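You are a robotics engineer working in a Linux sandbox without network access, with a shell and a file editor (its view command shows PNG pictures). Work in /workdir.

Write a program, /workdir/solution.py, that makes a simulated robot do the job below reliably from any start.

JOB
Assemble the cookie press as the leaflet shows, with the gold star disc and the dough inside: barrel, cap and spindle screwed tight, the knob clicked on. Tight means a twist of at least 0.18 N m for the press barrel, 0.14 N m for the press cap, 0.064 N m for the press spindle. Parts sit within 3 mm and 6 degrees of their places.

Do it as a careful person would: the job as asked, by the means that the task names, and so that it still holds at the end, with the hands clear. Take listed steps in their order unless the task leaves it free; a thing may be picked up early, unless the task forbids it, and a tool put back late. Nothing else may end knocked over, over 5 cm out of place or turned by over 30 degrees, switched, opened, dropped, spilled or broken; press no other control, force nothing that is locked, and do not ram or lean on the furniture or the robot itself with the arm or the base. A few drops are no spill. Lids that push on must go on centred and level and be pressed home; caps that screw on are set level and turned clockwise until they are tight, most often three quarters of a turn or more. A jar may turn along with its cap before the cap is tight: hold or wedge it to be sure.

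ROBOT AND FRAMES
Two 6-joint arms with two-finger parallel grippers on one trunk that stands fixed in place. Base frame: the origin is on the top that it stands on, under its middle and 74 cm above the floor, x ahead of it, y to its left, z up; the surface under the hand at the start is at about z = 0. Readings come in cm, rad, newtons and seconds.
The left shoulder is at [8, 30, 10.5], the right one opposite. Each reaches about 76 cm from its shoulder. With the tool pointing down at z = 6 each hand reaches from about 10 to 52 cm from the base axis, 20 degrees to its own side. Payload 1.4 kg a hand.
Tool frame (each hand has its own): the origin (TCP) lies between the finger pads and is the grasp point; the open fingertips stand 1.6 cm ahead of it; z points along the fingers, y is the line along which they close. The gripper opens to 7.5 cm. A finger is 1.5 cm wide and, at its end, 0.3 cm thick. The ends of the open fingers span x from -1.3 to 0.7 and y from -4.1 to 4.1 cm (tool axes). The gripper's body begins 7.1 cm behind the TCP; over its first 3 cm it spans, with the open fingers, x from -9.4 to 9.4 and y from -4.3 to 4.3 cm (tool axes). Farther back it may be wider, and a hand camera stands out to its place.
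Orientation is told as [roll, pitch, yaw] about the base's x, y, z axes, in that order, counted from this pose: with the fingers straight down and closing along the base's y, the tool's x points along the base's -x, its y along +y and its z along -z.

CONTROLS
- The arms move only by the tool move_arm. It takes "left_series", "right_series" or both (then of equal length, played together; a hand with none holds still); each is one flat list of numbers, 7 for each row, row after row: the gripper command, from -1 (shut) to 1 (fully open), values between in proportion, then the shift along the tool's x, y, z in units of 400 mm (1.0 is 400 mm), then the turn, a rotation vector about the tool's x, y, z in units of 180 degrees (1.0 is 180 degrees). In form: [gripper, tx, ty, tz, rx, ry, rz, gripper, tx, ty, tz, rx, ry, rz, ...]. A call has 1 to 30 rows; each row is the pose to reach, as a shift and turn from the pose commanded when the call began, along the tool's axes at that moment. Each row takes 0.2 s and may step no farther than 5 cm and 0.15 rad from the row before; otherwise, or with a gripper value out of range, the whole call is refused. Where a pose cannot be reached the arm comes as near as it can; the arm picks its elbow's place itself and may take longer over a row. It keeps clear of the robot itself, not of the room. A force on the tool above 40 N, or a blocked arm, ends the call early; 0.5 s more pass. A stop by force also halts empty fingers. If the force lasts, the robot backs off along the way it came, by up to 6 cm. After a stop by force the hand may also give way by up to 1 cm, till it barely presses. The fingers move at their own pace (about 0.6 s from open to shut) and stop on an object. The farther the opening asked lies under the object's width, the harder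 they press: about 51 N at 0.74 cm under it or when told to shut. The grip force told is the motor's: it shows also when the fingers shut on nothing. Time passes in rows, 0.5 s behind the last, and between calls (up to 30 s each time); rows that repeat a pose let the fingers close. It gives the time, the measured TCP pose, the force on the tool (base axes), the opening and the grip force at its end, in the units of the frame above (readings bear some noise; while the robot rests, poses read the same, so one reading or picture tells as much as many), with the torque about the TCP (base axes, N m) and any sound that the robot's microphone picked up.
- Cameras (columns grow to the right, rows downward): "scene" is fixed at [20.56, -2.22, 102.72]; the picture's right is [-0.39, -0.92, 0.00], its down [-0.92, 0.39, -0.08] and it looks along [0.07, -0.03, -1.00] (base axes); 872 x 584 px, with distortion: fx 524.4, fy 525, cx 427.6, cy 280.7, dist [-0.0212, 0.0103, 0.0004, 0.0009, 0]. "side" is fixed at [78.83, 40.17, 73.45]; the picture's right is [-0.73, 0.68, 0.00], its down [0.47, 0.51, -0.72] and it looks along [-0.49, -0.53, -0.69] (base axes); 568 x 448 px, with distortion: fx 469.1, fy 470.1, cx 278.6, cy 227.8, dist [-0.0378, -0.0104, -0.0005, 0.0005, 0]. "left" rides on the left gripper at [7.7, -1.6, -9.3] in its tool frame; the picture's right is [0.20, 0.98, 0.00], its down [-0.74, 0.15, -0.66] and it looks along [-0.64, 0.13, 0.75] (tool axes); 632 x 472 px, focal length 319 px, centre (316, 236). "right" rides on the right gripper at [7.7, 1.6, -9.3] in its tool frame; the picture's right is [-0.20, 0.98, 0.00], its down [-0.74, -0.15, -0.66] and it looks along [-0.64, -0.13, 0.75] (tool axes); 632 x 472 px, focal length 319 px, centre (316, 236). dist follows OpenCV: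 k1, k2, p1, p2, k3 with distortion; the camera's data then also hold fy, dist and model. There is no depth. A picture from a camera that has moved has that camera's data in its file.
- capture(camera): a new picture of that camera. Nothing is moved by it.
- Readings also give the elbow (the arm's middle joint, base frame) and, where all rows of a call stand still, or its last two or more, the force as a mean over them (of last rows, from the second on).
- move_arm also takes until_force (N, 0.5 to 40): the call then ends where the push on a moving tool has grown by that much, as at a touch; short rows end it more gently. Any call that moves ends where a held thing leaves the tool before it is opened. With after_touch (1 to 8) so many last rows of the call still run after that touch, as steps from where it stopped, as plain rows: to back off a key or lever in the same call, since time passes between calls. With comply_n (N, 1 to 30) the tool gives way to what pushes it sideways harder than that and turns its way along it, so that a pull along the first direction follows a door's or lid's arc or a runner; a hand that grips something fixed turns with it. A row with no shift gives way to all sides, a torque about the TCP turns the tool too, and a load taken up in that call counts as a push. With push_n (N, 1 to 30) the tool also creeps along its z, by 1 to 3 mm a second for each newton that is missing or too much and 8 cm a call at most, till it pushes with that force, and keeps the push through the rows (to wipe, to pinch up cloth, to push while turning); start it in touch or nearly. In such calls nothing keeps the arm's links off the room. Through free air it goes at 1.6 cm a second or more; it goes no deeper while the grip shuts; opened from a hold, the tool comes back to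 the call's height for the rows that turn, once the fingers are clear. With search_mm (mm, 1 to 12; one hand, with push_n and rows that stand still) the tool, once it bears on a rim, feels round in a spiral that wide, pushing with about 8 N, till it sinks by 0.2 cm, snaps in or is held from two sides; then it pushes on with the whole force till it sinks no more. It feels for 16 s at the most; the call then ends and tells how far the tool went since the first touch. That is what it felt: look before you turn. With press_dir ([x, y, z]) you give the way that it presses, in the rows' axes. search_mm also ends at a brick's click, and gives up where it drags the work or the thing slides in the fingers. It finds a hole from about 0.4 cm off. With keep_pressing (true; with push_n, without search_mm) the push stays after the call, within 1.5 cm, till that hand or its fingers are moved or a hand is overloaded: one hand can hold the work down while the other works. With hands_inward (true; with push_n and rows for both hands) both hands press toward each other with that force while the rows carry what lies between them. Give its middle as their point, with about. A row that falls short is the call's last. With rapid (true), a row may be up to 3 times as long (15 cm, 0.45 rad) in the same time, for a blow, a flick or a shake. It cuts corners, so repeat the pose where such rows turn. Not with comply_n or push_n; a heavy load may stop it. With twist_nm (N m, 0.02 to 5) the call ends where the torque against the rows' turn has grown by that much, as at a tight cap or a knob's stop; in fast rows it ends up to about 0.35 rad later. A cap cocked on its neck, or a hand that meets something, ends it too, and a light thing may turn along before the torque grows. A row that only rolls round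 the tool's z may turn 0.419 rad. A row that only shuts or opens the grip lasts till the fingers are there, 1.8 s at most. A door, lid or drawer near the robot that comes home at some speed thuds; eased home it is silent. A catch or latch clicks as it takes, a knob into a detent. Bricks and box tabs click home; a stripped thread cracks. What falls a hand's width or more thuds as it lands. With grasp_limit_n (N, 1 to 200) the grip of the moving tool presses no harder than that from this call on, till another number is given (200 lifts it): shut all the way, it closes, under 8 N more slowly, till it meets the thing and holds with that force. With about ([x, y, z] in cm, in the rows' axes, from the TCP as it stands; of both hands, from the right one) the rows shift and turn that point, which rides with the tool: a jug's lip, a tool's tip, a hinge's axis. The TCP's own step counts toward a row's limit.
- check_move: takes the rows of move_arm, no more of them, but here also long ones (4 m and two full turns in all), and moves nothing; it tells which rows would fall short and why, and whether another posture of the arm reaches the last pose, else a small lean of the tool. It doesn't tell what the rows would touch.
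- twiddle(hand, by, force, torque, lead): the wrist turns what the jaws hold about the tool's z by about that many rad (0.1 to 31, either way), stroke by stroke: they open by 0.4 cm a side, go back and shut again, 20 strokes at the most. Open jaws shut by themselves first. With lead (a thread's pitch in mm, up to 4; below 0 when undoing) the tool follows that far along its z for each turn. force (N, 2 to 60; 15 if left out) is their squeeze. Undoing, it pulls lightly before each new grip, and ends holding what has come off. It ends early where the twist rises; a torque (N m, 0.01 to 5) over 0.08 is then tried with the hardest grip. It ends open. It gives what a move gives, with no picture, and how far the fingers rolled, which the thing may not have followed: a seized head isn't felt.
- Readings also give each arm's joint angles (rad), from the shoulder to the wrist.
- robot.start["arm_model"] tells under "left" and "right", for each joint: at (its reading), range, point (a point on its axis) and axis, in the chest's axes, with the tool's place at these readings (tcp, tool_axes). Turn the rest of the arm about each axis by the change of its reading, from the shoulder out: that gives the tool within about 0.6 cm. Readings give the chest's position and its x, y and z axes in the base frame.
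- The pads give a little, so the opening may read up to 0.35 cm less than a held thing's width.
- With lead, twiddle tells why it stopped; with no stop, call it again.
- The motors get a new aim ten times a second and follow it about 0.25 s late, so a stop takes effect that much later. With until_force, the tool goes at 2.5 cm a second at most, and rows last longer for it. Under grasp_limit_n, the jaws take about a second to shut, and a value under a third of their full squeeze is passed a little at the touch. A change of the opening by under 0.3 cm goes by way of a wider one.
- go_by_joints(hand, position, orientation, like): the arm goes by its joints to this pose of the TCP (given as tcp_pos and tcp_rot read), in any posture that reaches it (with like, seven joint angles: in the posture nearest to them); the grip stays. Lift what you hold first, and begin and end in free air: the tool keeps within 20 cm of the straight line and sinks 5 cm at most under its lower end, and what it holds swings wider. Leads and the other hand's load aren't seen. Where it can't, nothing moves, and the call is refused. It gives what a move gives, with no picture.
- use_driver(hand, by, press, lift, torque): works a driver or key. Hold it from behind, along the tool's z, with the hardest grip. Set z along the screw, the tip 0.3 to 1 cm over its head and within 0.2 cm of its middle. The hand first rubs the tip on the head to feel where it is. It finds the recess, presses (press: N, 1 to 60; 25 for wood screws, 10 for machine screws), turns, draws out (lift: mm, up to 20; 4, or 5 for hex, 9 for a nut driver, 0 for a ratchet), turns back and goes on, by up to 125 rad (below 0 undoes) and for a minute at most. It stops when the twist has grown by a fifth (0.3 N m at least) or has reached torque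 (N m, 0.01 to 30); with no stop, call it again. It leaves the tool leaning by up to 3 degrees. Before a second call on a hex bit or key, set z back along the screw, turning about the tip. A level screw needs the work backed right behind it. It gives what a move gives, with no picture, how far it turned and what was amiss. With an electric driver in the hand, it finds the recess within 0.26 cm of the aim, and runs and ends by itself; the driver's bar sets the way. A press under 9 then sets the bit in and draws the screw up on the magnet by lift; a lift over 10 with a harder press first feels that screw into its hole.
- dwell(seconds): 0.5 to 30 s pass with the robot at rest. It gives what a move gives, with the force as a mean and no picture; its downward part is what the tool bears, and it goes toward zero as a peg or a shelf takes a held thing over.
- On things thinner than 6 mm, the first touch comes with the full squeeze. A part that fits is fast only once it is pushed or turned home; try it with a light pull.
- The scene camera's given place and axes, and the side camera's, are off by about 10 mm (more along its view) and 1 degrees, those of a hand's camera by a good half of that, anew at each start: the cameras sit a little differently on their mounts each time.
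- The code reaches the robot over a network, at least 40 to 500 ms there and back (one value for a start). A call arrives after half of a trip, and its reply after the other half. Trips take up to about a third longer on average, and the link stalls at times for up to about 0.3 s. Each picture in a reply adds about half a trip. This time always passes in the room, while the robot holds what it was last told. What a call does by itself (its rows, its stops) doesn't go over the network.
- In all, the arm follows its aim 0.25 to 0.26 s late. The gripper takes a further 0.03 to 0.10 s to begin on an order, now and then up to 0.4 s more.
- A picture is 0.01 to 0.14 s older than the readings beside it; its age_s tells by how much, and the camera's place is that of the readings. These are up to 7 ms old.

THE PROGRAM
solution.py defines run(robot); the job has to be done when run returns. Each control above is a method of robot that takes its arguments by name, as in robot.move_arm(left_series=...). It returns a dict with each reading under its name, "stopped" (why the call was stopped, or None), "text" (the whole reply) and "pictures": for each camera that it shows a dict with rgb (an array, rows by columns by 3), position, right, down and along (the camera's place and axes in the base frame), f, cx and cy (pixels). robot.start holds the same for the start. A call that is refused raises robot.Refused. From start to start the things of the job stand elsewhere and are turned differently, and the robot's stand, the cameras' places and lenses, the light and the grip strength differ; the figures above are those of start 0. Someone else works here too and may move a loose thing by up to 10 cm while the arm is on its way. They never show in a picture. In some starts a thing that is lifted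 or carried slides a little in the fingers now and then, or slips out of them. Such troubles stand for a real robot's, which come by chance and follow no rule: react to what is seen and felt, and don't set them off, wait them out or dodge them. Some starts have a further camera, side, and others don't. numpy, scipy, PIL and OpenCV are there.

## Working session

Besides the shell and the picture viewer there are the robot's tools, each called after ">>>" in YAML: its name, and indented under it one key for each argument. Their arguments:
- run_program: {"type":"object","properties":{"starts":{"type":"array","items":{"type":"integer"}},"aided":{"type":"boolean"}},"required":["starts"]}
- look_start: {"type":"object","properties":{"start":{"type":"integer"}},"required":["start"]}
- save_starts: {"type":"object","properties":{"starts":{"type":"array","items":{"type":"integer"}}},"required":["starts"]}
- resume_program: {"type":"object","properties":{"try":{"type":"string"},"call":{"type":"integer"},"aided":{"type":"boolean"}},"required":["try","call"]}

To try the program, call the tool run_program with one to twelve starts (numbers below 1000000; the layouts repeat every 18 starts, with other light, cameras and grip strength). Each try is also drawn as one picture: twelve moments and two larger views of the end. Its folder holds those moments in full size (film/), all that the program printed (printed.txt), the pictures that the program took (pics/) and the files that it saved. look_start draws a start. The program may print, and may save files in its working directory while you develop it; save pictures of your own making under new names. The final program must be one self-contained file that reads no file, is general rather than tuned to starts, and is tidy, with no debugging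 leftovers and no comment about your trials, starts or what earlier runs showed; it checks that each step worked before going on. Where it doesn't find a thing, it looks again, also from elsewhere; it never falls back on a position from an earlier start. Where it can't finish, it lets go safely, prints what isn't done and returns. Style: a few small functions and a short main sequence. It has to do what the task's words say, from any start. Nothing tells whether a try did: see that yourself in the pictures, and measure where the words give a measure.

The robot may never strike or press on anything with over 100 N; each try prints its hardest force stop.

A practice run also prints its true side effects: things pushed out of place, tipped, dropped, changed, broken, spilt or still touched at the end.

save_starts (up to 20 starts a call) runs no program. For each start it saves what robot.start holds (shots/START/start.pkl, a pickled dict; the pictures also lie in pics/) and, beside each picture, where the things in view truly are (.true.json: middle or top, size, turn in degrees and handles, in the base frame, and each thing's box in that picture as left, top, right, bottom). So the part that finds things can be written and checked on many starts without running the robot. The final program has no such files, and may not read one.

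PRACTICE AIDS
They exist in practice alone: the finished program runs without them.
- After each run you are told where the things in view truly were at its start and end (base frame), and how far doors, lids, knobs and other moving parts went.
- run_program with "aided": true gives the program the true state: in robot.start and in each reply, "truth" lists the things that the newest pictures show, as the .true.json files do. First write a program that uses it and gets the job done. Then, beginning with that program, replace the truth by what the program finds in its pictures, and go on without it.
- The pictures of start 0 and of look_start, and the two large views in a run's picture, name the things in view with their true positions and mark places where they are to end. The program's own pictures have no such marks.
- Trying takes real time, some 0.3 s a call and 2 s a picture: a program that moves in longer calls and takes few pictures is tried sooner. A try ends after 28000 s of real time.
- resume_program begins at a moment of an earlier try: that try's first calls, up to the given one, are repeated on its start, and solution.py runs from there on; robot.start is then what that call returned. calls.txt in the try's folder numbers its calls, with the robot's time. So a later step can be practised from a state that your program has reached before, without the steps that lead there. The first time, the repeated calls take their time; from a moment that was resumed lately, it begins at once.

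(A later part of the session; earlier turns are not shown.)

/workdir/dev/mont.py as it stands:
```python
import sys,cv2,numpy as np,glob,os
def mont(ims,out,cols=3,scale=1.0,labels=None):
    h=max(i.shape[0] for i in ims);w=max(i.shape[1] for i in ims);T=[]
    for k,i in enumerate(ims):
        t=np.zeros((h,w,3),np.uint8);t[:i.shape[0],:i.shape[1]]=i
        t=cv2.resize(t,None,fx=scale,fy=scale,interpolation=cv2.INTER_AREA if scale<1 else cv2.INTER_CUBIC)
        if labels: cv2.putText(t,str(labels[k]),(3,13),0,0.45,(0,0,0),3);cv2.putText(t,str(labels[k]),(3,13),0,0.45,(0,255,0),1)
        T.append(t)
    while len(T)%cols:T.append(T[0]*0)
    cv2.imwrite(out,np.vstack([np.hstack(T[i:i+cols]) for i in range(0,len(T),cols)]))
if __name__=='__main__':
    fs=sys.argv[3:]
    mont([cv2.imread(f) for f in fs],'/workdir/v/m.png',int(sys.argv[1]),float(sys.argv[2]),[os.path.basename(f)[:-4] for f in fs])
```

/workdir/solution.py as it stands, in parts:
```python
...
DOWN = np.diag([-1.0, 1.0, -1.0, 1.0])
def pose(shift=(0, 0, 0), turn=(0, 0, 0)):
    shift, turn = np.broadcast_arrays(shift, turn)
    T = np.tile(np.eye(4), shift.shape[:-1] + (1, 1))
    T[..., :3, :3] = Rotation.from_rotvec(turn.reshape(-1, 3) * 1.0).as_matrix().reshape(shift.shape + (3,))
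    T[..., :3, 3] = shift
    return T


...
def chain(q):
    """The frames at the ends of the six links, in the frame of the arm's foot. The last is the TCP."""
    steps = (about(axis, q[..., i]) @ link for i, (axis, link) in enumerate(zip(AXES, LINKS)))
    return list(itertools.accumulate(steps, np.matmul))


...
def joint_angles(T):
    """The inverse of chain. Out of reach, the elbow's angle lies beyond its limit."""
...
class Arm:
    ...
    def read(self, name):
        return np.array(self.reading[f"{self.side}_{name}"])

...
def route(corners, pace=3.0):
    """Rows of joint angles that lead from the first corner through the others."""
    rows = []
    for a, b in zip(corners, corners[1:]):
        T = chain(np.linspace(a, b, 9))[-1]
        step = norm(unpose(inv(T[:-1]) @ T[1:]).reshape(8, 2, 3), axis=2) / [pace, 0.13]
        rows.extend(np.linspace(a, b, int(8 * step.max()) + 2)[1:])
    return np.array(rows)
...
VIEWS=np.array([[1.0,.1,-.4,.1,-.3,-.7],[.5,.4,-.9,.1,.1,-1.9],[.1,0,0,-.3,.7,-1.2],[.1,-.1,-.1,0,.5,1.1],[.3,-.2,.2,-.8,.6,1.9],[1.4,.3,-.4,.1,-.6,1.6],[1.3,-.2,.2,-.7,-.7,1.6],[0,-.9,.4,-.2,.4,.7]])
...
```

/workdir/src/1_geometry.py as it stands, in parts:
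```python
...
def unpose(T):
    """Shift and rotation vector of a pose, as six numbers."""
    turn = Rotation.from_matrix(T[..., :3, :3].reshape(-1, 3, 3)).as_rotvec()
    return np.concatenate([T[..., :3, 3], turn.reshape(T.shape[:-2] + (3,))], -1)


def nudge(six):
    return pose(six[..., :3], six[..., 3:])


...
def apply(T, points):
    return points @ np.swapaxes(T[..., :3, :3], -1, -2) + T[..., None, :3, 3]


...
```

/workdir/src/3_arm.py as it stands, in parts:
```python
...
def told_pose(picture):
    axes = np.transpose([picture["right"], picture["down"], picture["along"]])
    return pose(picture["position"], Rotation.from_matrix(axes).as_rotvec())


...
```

View /workdir/v/m.png

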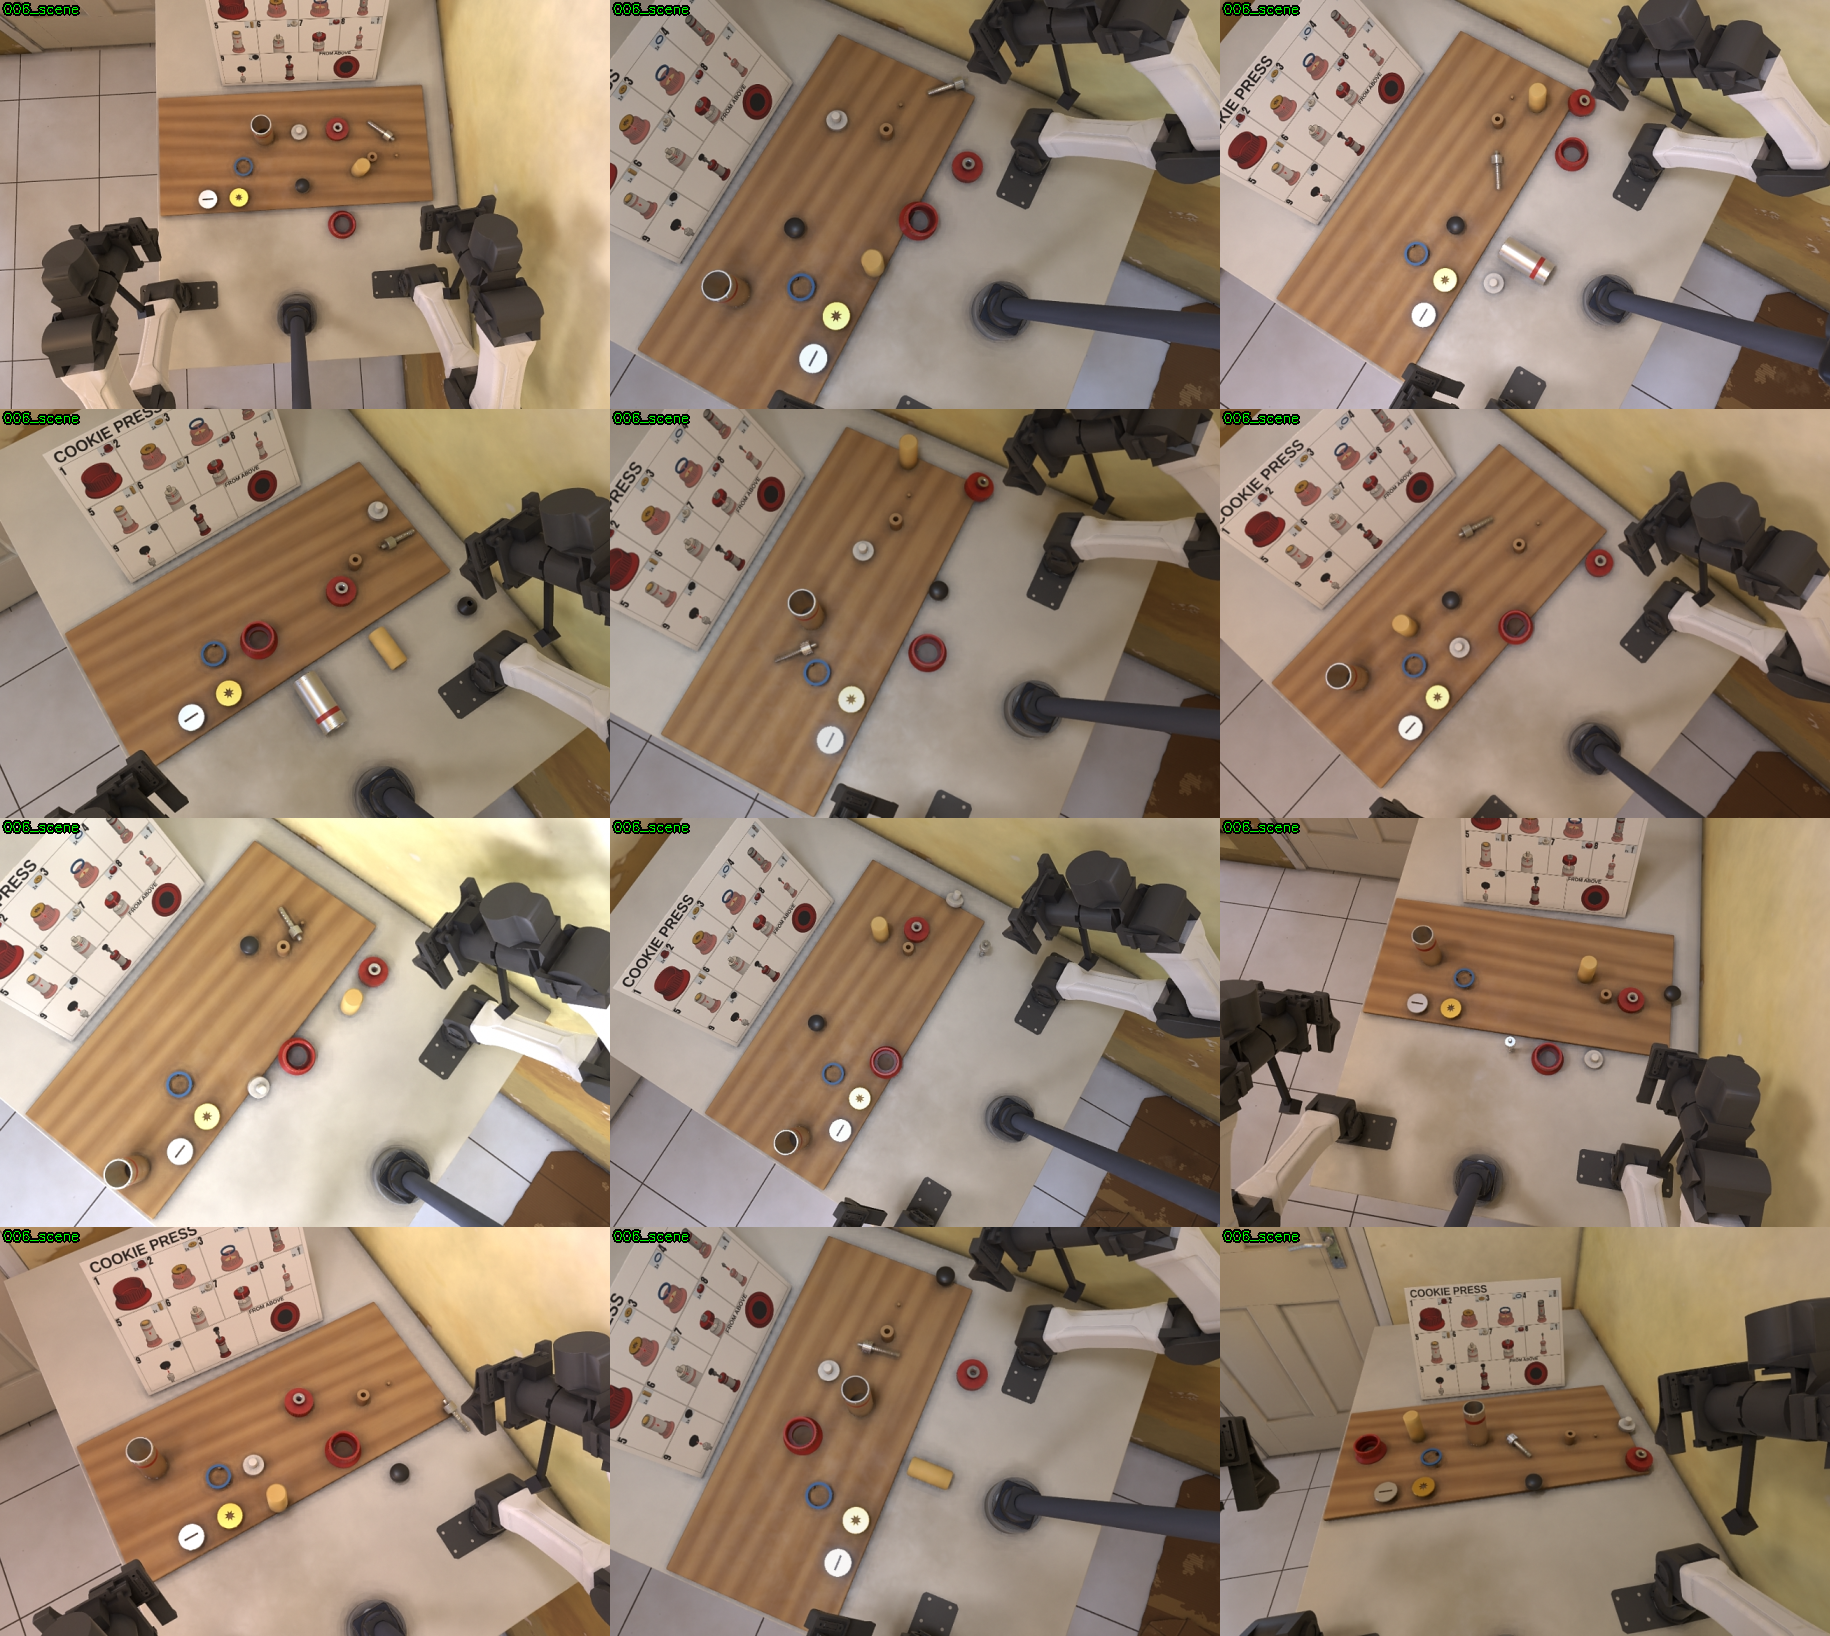

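```bash
cd /workdir/dev && cat > t4.py <<'EOF'
exec(open('../solution.py').read())
np.set_printoptions(precision=2,suppress=True,linewidth=200)
for n in(19,25,31):
    st,L=pickle.load(open(f'../runs/020_start{n}/log.pkl','rb'));r=L[9][1]
    q=joint_angles(pose([-6,30,0])@pose(r['right_tcp_pos'],Rotation.from_euler('xyz',r['right_tcp_rot']).as_rotvec())@DOWN)
    print(q,r['right_elbow'],r['right_wrist_force'],r['right_tcp_pos'],r['stopped'])
a,b=VIEWS[6:8];Q=route([a,(a+b)/2-[0,.05,.1,0,0,0],b]);print(np.c_[Q,chain(Q)[1][:,:3,3]+[6,-30,0]])
import glob
for f in sorted(glob.glob('../runs/020_*/log.pkl')):
    st,L=pickle.load(open(f,'rb'));p=st['pictures']['scene'];print(f[12:19],p['position'],p['along'],p['f'],st['pictures']['side']['position'])
EOF
python3 t4.py; cd ..; python3 dev/mont.py 4 0.75 runs/020_start28/pics/0[0-9][0-9]_{right,left}.png runs/020_start28/pics/00[1-9]_side.png
```

```text
[ 0.69 -0.55  0.19 -0.47 -0.19  1.17] [-3.02, -37.81, 32.86] [0.1, -0.1, -0.2] [31.79, -17.88, 25.2] stopped in row 10 (right hand): the arm was blocked; the commanded pose is now the measured one
[ 0.75 -0.53  0.19 -0.49 -0.24  1.22] [-2.13, -37.89, 33.47] [-0.1, -1.2, 0.1] [32.02, -16.59, 25.13] stopped in row 9 (right hand): the arm was blocked; the commanded pose is now the measured one
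[ 0.68 -0.58  0.2  -0.47 -0.18  1.17] [-4.07, -37.87, 32.49] [-0.2, 0.1, 0.4] [31.5, -18.39, 25.63] stopped in row 10 (right hand): the arm was blocked; the commanded pose is now the measured one
[[  1.22  -0.25   0.2   -0.67  -0.63   1.54   4.44 -34.25  36.08]
 [  1.14  -0.3    0.2   -0.64  -0.56   1.49   3.56 -35.27  35.72]
 [  1.06  -0.35   0.2   -0.61  -0.49   1.43   2.53 -36.14  35.3 ]
 [  0.98  -0.4    0.2   -0.57  -0.42   1.38   1.35 -36.85  34.82]
 [  0.89  -0.45   0.2   -0.54  -0.36   1.32   0.06 -37.39  34.27]
 [  0.81  -0.5    0.2   -0.51  -0.29   1.26  -1.33 -37.74  33.67]
 [  0.73  -0.55   0.2   -0.48  -0.22   1.21  -2.78 -37.88  33.01]
 [  0.65  -0.6    0.2   -0.45  -0.15   1.15  -4.27 -37.81  32.29]
 [  0.57  -0.64   0.23  -0.42  -0.08   1.09  -5.55 -37.39  31.71]
 [  0.49  -0.68   0.25  -0.39  -0.01   1.04  -6.81 -36.79  31.11]
 [  0.41  -0.71   0.28  -0.36   0.06   0.98  -8.02 -36.03  30.48]
 [  0.33  -0.75   0.3   -0.32   0.13   0.92  -9.16 -35.11  29.82]
 [  0.24  -0.79   0.33  -0.29   0.19   0.87 -10.21 -34.03  29.13]
 [  0.16  -0.83   0.35  -0.26   0.26   0.81 -11.16 -32.81  28.41]
 [  0.08  -0.86   0.38  -0.23   0.33   0.76 -11.99 -31.46  27.67]
 [  0.    -0.9    0.4   -0.2    0.4    0.7  -12.68 -30.    26.91]]
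start18 [ 18.45  -0.27 102.5 ] [ 0.1  -0.01 -1.  ] 551.1 [80.26 41.53 71.02]
start19 [12.75 15.88 99.21] [ 0.13 -0.26 -0.96] 754.6 [ 73.36 -28.77  82.03]
start21 [ 12.81  13.48 101.44] [ 0.14 -0.22 -0.97] 704.6 [74.99 16.11 87.93]
start23 [ 9.82 12.18 98.26] [ 0.29 -0.19 -0.94] 735.5 [83.95 21.14 84.17]
start24 [ 17.81  17.49 100.3 ] [ 0.12 -0.25 -0.96] 766.7 [88.99 27.65 69.12]
start25 [ 17.72   3.31 104.2 ] [ 0.12 -0.14 -0.98] 702.7 [79.28 35.39 78.67]
start26 [ 22.65   4.41 105.43] [ 0.11 -0.15 -0.98] 761.1 [97.33 26.93 71.85]
start28 [ 21.39   7.09 101.51] [ 0.11 -0.17 -0.98] 642.1 [-15.22  59.5  106.19]
start29 [ 3.74 -7.67 97.62] [ 0.33  0.05 -0.94] 612.7 [ 86.48 -13.8   85.19]
start30 [ 7.53 11.78 95.37] [ 0.33 -0.18 -0.93] 718.5 [96.45 28.9  60.96]
start31 [15.11 12.9  99.6 ] [ 0.09 -0.21 -0.97] 758.3 [-39.91  63.63 146.37]
start34 [-7.07 -1.41 63.48] [ 0.68 -0.11 -0.73] 469.7 [94.2  43.93 63.41]
```

View /workdir/v/m.png

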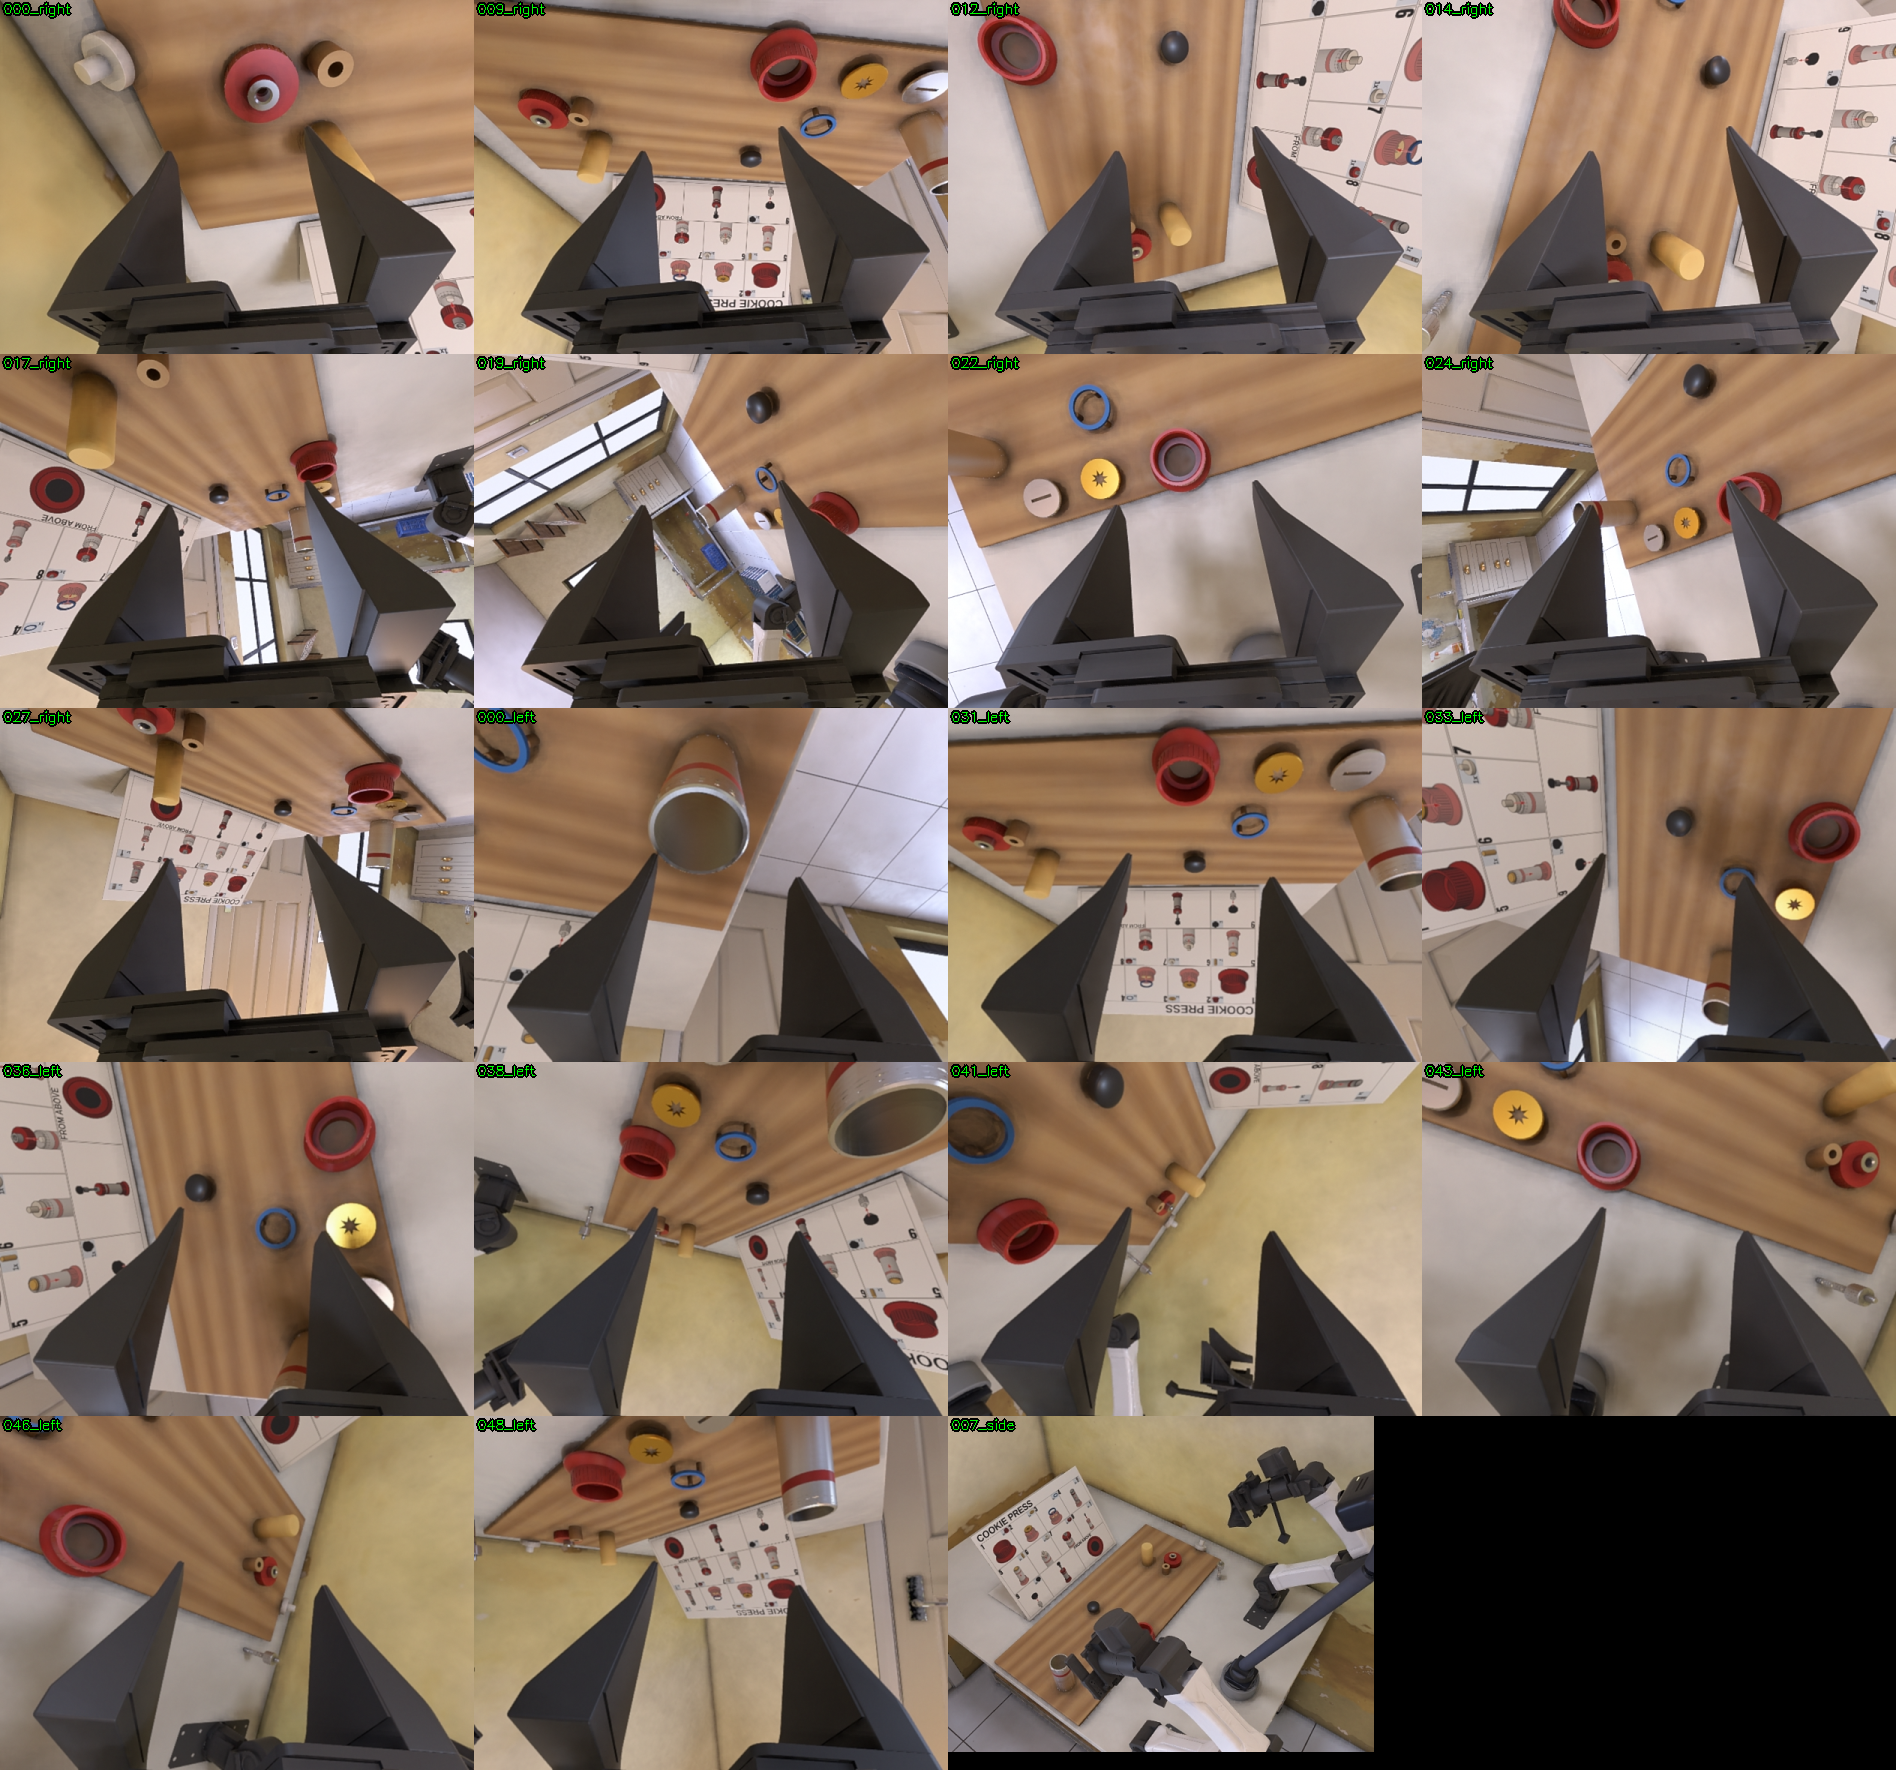

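```bash
cd /workdir; cd dev && cat > t5.py <<'EOF'
exec(open('../src/1_geometry.py').read());exec(open('../src/3_arm.py').read())
import pickle,glob
np.set_printoptions(precision=2,suppress=True,linewidth=200)
st,L=pickle.load(open('../runs/020_start26/log.pkl','rb'));o=[]
for side in('left','right'):
    m=np.mean([l[2]['pictures'][side]['rgb'] for l in L if l[0]==side],0);m=(255*np.clip(m/170,0,1)**.7).astype('u1')[130:,:,::-1]
    m=cv2.resize(m,None,fx=2.5,fy=2.5,interpolation=cv2.INTER_CUBIC);o.append(m)
    print([unpose(inv(pose(l[1][side+'_tcp_pos'],Rotation.from_euler('xyz',l[1][side+'_tcp_rot']).as_rotvec())@DOWN)@told_pose(l[2]['pictures'][side]))*[1,1,1,10,10,10] for l in L if l[0]==side])
cv2.imwrite('../v/m.png',np.vstack(o))
EOF
python3 t5.py
```

```text
[array([ 7.74, -1.57, -9.35, -5.98, -4.87, 13.04]), array([ 7.72, -1.61, -9.33, -6.  , -4.87, 13.03]), array([ 7.72, -1.6 , -9.37, -6.  , -4.87, 13.03]), array([ 7.8 , -1.6 , -9.31, -5.99, -4.88, 13.01]), array([ 7.75, -1.61, -9.3 , -6.  , -4.88, 13.02]), array([ 7.79, -1.6 , -9.36, -6.01, -4.89, 13.02]), array([ 7.76, -1.62, -9.31, -5.99, -4.91, 13.03]), array([ 7.76, -1.59, -9.33, -5.99, -4.87, 13.03])]
[array([ 7.8 ,  1.63, -9.28, -5.14, -6.3 , 16.91]), array([ 7.77,  1.53, -9.29, -5.14, -6.34, 16.9 ]), array([ 7.73,  1.53, -9.25, -5.15, -6.33, 16.91]), array([ 7.83,  1.63, -9.32, -5.15, -6.33, 16.91]), array([ 7.73,  1.68, -9.32, -5.17, -6.35, 16.91]), array([ 7.7 ,  1.57, -9.29, -5.16, -6.34, 16.89]), array([ 7.69,  1.68, -9.33, -5.17, -6.32, 16.87]), array([ 7.78,  1.69, -9.3 , -5.15, -6.31, 16.91])]
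```

View /workdir/v/m.png

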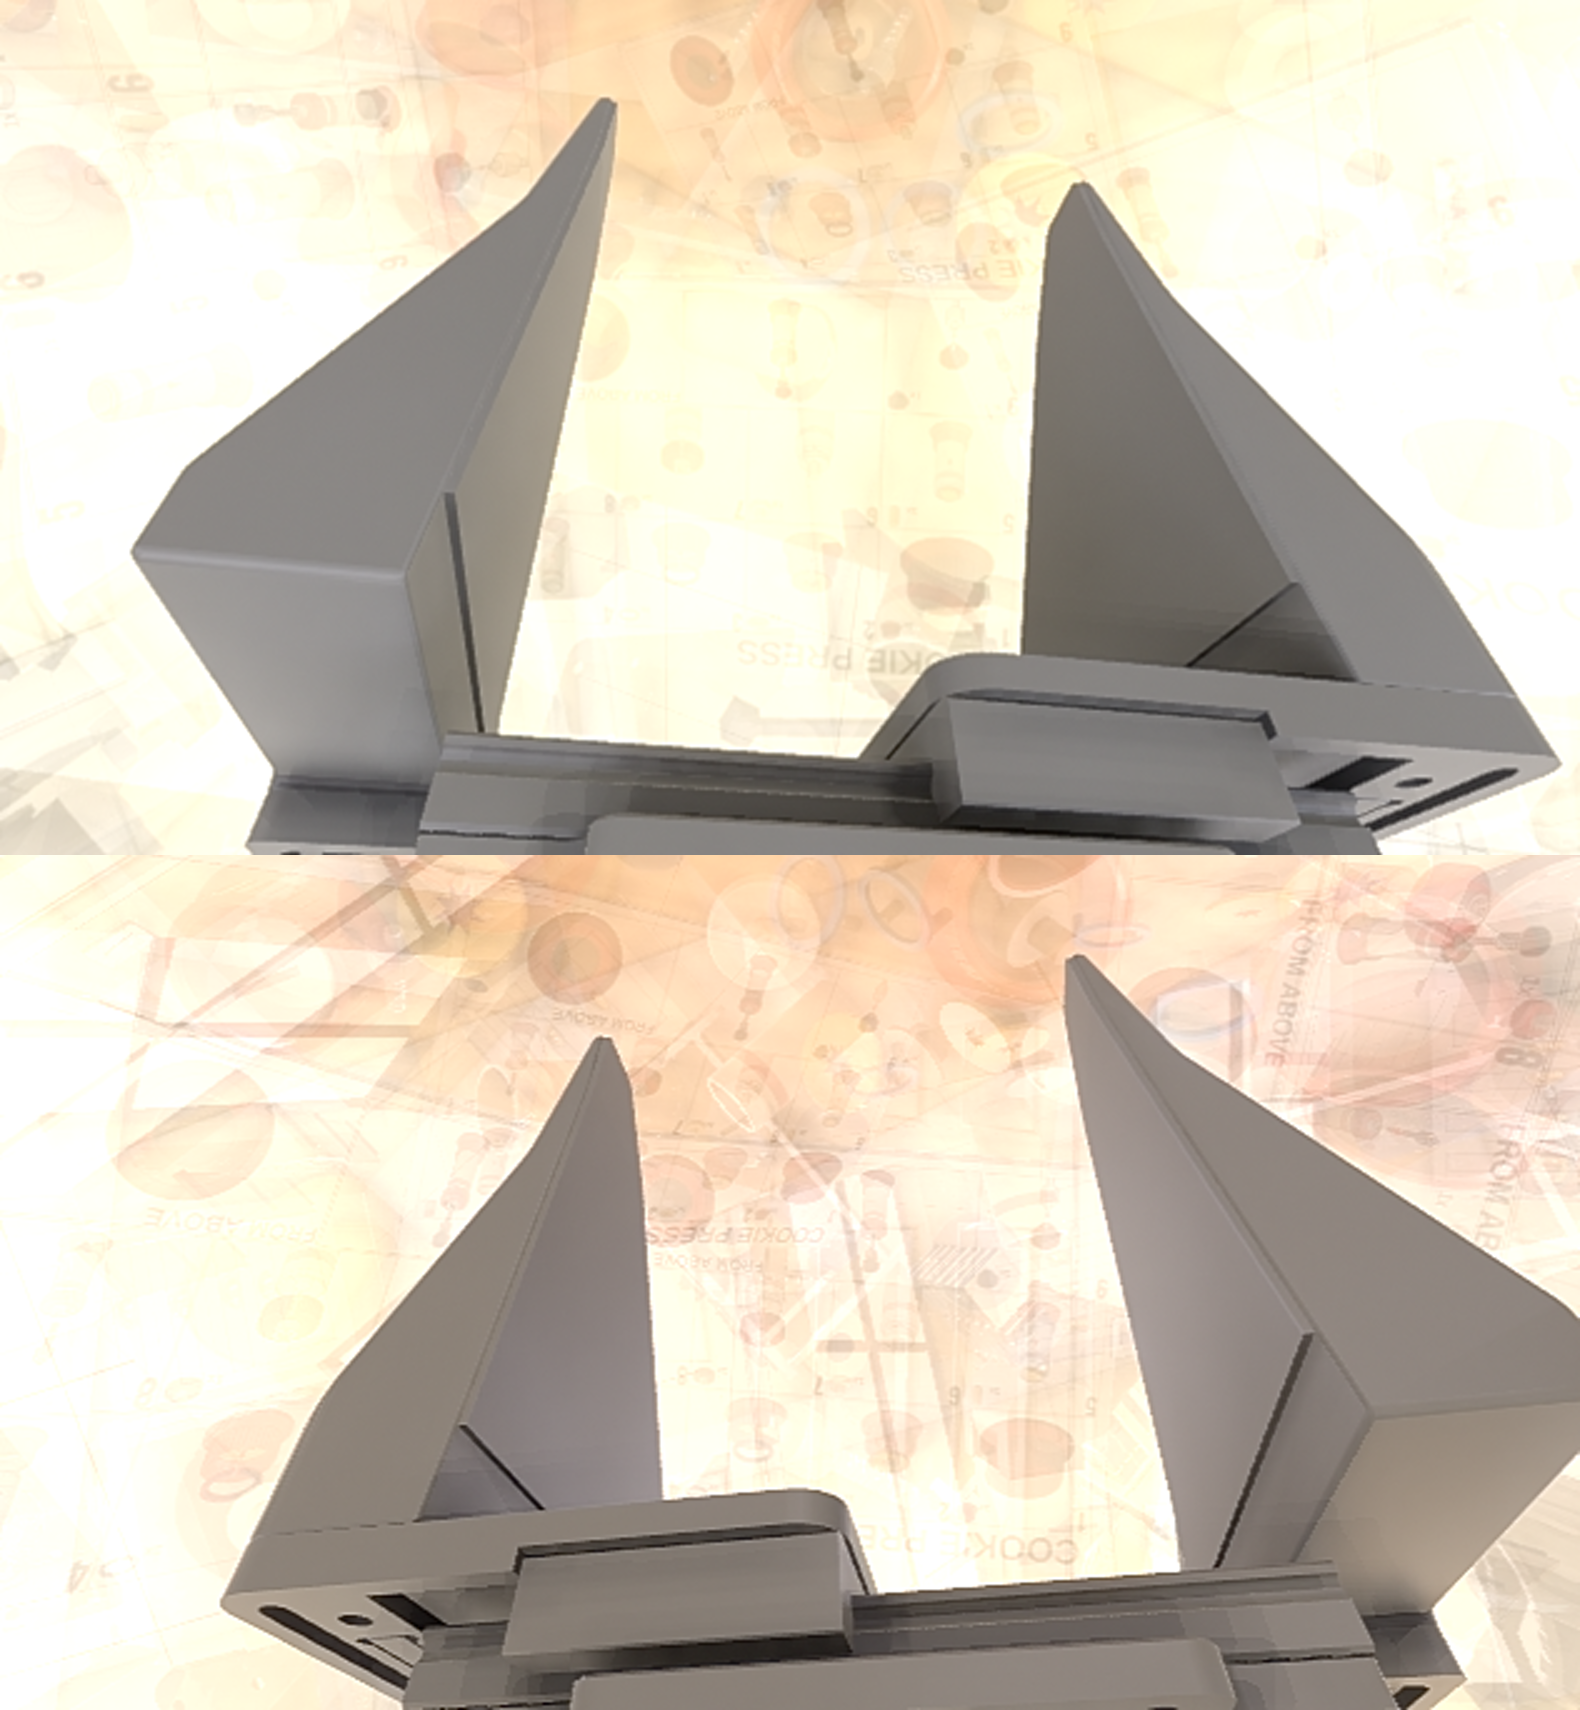

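```bash
cd /workdir/dev && cat > t6.py <<'EOF'
exec(open('../src/1_geometry.py').read());exec(open('../src/3_arm.py').read())
import pickle,glob
from scipy.optimize import least_squares
from scipy.ndimage import map_coordinates
np.set_printoptions(precision=3,suppress=True,linewidth=200)
MO={'left':pose([7.75,-1.6,-9.31],[-.5995,-.488,1.3025]),'right':pose([7.75,1.6,-9.31],[-.515,-.633,1.690])}
C=[]
for f in sorted(glob.glob('../runs/020_*/log.pkl')):
  st,L=pickle.load(open(f,'rb'))
  for side in MO:
    m=np.mean([l[2]['pictures'][side]['rgb'][...,0] for l in L if l[0]==side],0).astype('f4')
    lo=np.percentile(m[400:],50);lo=np.median(m[m<.55*np.median(m[:100])]);th=(lo+np.median(m[m>1.8*lo]))/2
    b=cv2.resize(m,None,fx=4,fy=4,interpolation=cv2.INTER_LINEAR)<th;n,lab,s,_=cv2.connectedComponentsWithStats(b.astype('u1'));b=(s[lab,4]>80000)&b
    b=b.astype('u1');d=(cv2.distanceTransform(1-b,2,0)-cv2.distanceTransform(b,2,0))/4;C.append((side,cv2.resize(d,None,fx=.25,fy=.25,interpolation=cv2.INTER_AREA)))
def verts(s): return np.array([[s[0],0,-3.5],[s[1],0,s[2]],[s[3],0,1.55],[.7,.03,1.6],[.7,s[4],1.6],[s[5],s[6],s[7]],[s[8],s[9],s[10]],[s[8],s[11],-6.5]])
N=[14,5,3,2,8,14,4]
def pts(s):
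    V=verts(s);P=np.vstack([a+(b-a)*((np.arange(n)+.5)/n)[:,None] for a,b,n in zip(V,V[1:],N)])+[0,3.75,0];return np.vstack([P,P*[1,-1,1]])
def one(P,c,e):
    Xc=apply(inv(MO[c[0]]@nudge(e)),P);u=Xc[:,:2]/Xc[:,2:]*319.1+[315.5,235.5]
    return np.r_[map_coordinates(c[1],u.T[::-1],order=1,mode='nearest')*((u[:,0]>0)&(u[:,0]<631)&(u[:,1]<471))/.4,e/[.5,.5,.5,.006,.006,.006]]
s0=np.array([-3.5,-.9,0,-.6,.22,.75,.68,-1,.75,2.2,-5.85,2.2]);E=[]
rng=np.random.default_rng(0)
for c in C:
    P=pts(s0);t=np.c_[rng.normal(0,.5,(1500,3)),np.zeros((1500,3))];e=min(t,key=lambda e:np.abs(one(P,c,e)).sum());E.append(least_squares(lambda e:one(P,c,e),e,loss='soft_l1',x_scale=[1,1,1,.01,.01,.01]).x)
def res(x):
    P=pts(x[:12]);return np.concatenate([one(P,c,e) for c,e in zip(C,x[12:].reshape(-1,6))]+[(x[:12]-s0)/1])
r=least_squares(res,np.r_[s0,np.ravel(E)],loss='soft_l1',x_scale='jac',max_nfev=60)
print(verts(r.x));E=r.x[12:].reshape(-1,6);R=r.fun[:-12].reshape(24,-1)*.4
print(np.c_[E,R[:,:-6].std(1)][:8]);print(E[::2].mean(0),E[1::2].mean(0),E.std(0));print(R.mean(0).round(1))
EOF
python3 t6.py
```

```text
[[-4.153  0.    -3.5  ]
 [-1.285  0.     0.564]
 [-0.328  0.     1.55 ]
 [ 0.7    0.03   1.6  ]
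 [ 0.7    0.279  1.6  ]
 [ 0.967  0.588 -1.467]
 [ 0.8    2.224 -5.093]
 [ 0.8    2.241 -6.5  ]]
[[-0.173  0.175 -0.623  0.016 -0.005 -0.005  0.878]
 [-0.1   -0.15  -0.801  0.017  0.002  0.011  0.914]
 [ 0.077 -0.131  0.969  0.007  0.    -0.007  0.634]
 [-0.119  0.117 -0.703  0.023 -0.001  0.004  0.837]
 [ 0.607  0.115  0.812  0.01   0.006  0.001  0.445]
 [ 0.196 -0.131  0.35   0.008  0.003  0.003  1.046]
 [ 0.257  0.323  0.275  0.005  0.001  0.003  1.067]
 [-0.453  0.414 -0.749  0.011 -0.001  0.002  0.956]]
[-0.071  0.171 -0.067  0.01  -0.004 -0.001] [-0.153  0.105 -0.171  0.014  0.003  0.002] [0.412 0.308 0.504 0.006 0.007 0.005]
[ 0.6  0.5  0.4  0.3  0.3  0.2  0.2  0.1  0.  -0.  -0.1 -0.3 -0.3 -0.1  0.1  0.1  0.  -0.1 -0.1 -0.1 -0.2 -0.3  0.8 -0.1 -0.1 -0.1 -0.   0.   0.   0.1  0.1  0.1  0.1  0.1 -0.  -0.1 -0.1 -0.1 -0.1
 -0.2 -0.2 -0.3 -0.3 -0.4 -0.4  0.1 -0.6 -2.6 -1.9  0.3  0.7  0.7  0.5  0.5  0.4  0.3  0.3  0.2  0.1  0.  -0.1 -0.2 -0.3 -0.   0.1 -0.  -0.1 -0.1 -0.1 -0.2 -0.3 -0.4  0.6 -0.1 -0.1 -0.1 -0.1 -0.
 -0.   0.   0.1  0.  -0.   0.   0.   0.  -0.  -0.1 -0.1 -0.1 -0.1 -0.2 -0.2 -0.2 -0.2  0.3 -0.4 -1.8 -1.7  0.5 -0.1  0.1 -0.1  0.8 -0.   0. ]
```

```bash
cd /workdir/dev && python3 - <<'EOF'
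s=open('t6.py').read()
s=s.replace("[s[8],s[11],-6.5]])","[s[8],s[9],-5.6]])+[0,s[11],0]").replace(".75,2.2,-5.85,2.2]",".75,2.2,-5.1,0]").replace("N=[14,5,3,2,8,14,4]","N=[10,4,2,2,6,10,3]").replace("[s[0],0,-3.5]","[s[0],0,-2.5]")
s=s[:s.index("print(np.c_[E")]+"print(R[:,:-6].std(1));print(E[::2].mean(0),E[1::2].mean(0),E.std(0));np.set_printoptions(precision=1,linewidth=250)\nfor k in(0,1):print(R[k::2,:-6].mean(0).reshape(2,-1));print(R[k::2,:-6].std(0).reshape(2,-1))"
open('t6.py','w').write(s)
EOF
python3 t6.py
```

```text
[[-3.369  0.223 -2.5  ]
 [-1.644  0.223  0.147]
 [-0.404  0.223  1.55 ]
 [ 0.7    0.253  1.6  ]
 [ 0.7    0.53   1.6  ]
 [ 1.248  0.709 -1.905]
 [ 1.644  1.815 -5.578]
 [ 1.644  1.815 -5.6  ]]
[0.198 0.262 0.283 0.172 0.258 0.26  0.19  0.251 0.22  0.21  0.231 0.213 0.229 0.184 0.309 0.227 0.237 0.207 0.268 0.289 0.201 0.259 0.246 0.225]
[ 0.31   0.14  -0.909  0.    -0.03  -0.004] [-0.531  0.088 -1.01   0.005  0.027  0.004] [0.522 0.277 0.532 0.008 0.03  0.006]
[[-0.2 -0.1 -0.1 -0.1  0.   0.  -0.1  0.2 -0.   0.2  0.2  0.1 -0.  -0.1 -0.2 -0.2  0.5 -0.5 -0.4 -0.3 -0.1  0.1  0.2  0.3 -0.  -0.  -0.1 -0.  -0.  -0.  -0.  -0.1 -0.1 -0.2  0.2  0.2  0.1]
 [ 0.2  0.2  0.2  0.1  0.   0.  -0.1 -0.2 -0.2 -0.3 -0.   0.1  0.1  0.2  0.1 -0.4  0.5 -0.1  0.3  0.2  0.1 -0.  -0.1 -0.2 -0.1  0.   0.   0.1  0.1  0.1  0.1  0.1  0.   0.   0.  -0.1 -0.2]]
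[[0.3 0.2 0.2 0.2 0.2 0.2 0.2 0.1 0.2 0.1 0.2 0.2 0.1 0.2 0.3 0.2 0.3 0.2 0.2 0.2 0.1 0.2 0.1 0.1 0.1 0.1 0.1 0.1 0.1 0.1 0.1 0.1 0.1 0.1 0.2 0.2 0.2]
 [0.2 0.1 0.1 0.1 0.1 0.1 0.1 0.1 0.1 0.1 0.1 0.1 0.2 0.1 0.2 0.2 0.4 0.3 0.2 0.2 0.1 0.1 0.2 0.2 0.1 0.1 0.1 0.1 0.1 0.1 0.1 0.1 0.1 0.1 0.1 0.  0. ]]
[[ 0.3  0.2  0.2  0.2  0.1  0.  -0.1 -0.1 -0.3 -0.3 -0.2  0.   0.2  0.2  0.2 -0.4  0.6 -0.1  0.3  0.2  0.2  0.  -0.1 -0.1 -0.  -0.  -0.  -0.   0.   0.1  0.1  0.1  0.1  0.   0.  -0.1 -0.2]
 [-0.2 -0.1 -0.1  0.  -0.1  0.1 -0.1  0.   0.  -0.   0.1  0.  -0.1 -0.2 -0.1 -0.   0.6 -0.5 -0.4 -0.3 -0.2 -0.   0.1  0.2 -0.  -0.  -0.  -0.1 -0.1 -0.1 -0.  -0.1 -0.1 -0.1  0.2  0.1  0.1]]
[[0.2 0.2 0.1 0.1 0.1 0.1 0.1 0.1 0.1 0.1 0.1 0.2 0.1 0.2 0.2 0.2 0.2 0.2 0.2 0.2 0.1 0.1 0.2 0.1 0.2 0.2 0.1 0.2 0.2 0.1 0.1 0.2 0.1 0.1 0.1 0.1 0.1]
 [0.3 0.2 0.2 0.1 0.1 0.1 0.1 0.2 0.2 0.2 0.1 0.1 0.1 0.1 0.2 0.1 0.2 0.2 0.2 0.1 0.1 0.1 0.1 0.1 0.1 0.1 0.1 0.1 0.1 0.1 0.1 0.1 0.1 0.1 0.2 0.2 0.2]]
```

```bash
cd /workdir/dev && python3 - <<'EOF'
import re
s=open('t6.py').read()
s=re.sub(r"def verts.*","def verts(s): return s[:21].reshape(7,3)",s)
s=re.sub(r"s0=np.array.*","s0=np.array([-3.4,0,-2.5,-1.4,0,.4,-.4,0,1.55,.7,.03,1.6,.7,.28,1.6,.8,.6,-1.4,.8,2.2,-5.1]);E=[]",s)
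s=s.replace("N=[10,4,2,2,6,10,3]","N=[10,4,2,2,6,10]").replace(":12]",":21]").replace("[12:]","[21:]").replace(":-12]",":-21]").replace("(x[:21]-s0)/1]","(x[:21]-s0)/.3,x[21:].reshape(-1,2,6).mean(0)[:,3:].ravel()/.0003]")
s=s[:s.index("np.set_printoptions(precision=1")]+"\nprint(np.abs(E).max(0),norm(E[:,:3],axis=1),norm(E[:,3:],axis=1)*57)"
open('t6.py','w').write(s)
EOF
python3 t6.py
```

```text
[[-3.647  0.112 -2.256]
 [-1.373 -0.029  0.303]
 [-0.362 -0.017  1.42 ]
 [ 0.621 -0.019  1.419]
 [ 0.718  0.224  1.433]
 [ 0.735  0.699 -1.312]
 [ 0.749  2.213 -4.954]]Traceback (most recent call last):
  File "/workdir/dev/t6.py", line 29, in <module>
    print(verts(r.x));E=r.x[21:].reshape(-1,6);R=r.fun[:-21].reshape(24,-1)*.4
                                                 ~~~~~~~~~~~~~~~~~~~^^^^^^^
ValueError: cannot reshape array of size 1782 into shape (24,newaxis)
```

```bash
cd /workdir/dev && sed -i 's/r.fun\[:-21\]/r.fun[:-27]/' t6.py && python3 t6.py
```

```text
[[-3.647  0.112 -2.256]
 [-1.373 -0.029  0.303]
 [-0.362 -0.017  1.42 ]
 [ 0.621 -0.019  1.419]
 [ 0.718  0.224  1.433]
 [ 0.735  0.699 -1.312]
 [ 0.749  2.213 -4.954]]
[0.162 0.215 0.176 0.146 0.185 0.14  0.114 0.187 0.141 0.14  0.143 0.142 0.143 0.142 0.133 0.139 0.144 0.155 0.169 0.159 0.13  0.177 0.182 0.131]
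[-0.149  0.116 -0.09  -0.001  0.     0.002] [-0.1   0.03 -0.2   0.    0.   -0.  ] [0.399 0.31  0.506 0.005 0.005 0.005]
[0.927 0.568 0.949 0.009 0.012 0.015] [0.702 0.88  0.965 0.743 1.013 0.436 0.473 0.99  0.552 0.279 0.737 0.39  0.975 0.893 0.98  0.562 0.952 0.381 0.84  0.678 0.946 0.79  0.43  0.292] [0.19  0.613 0.256 0.285 0.323 0.25  0.599 0.227 0.772 0.664 0.467 0.609 0.555 0.319 0.473 0.115 0.866 0.286 0.347 0.353 0.579 0.289 0.612 0.451]
```

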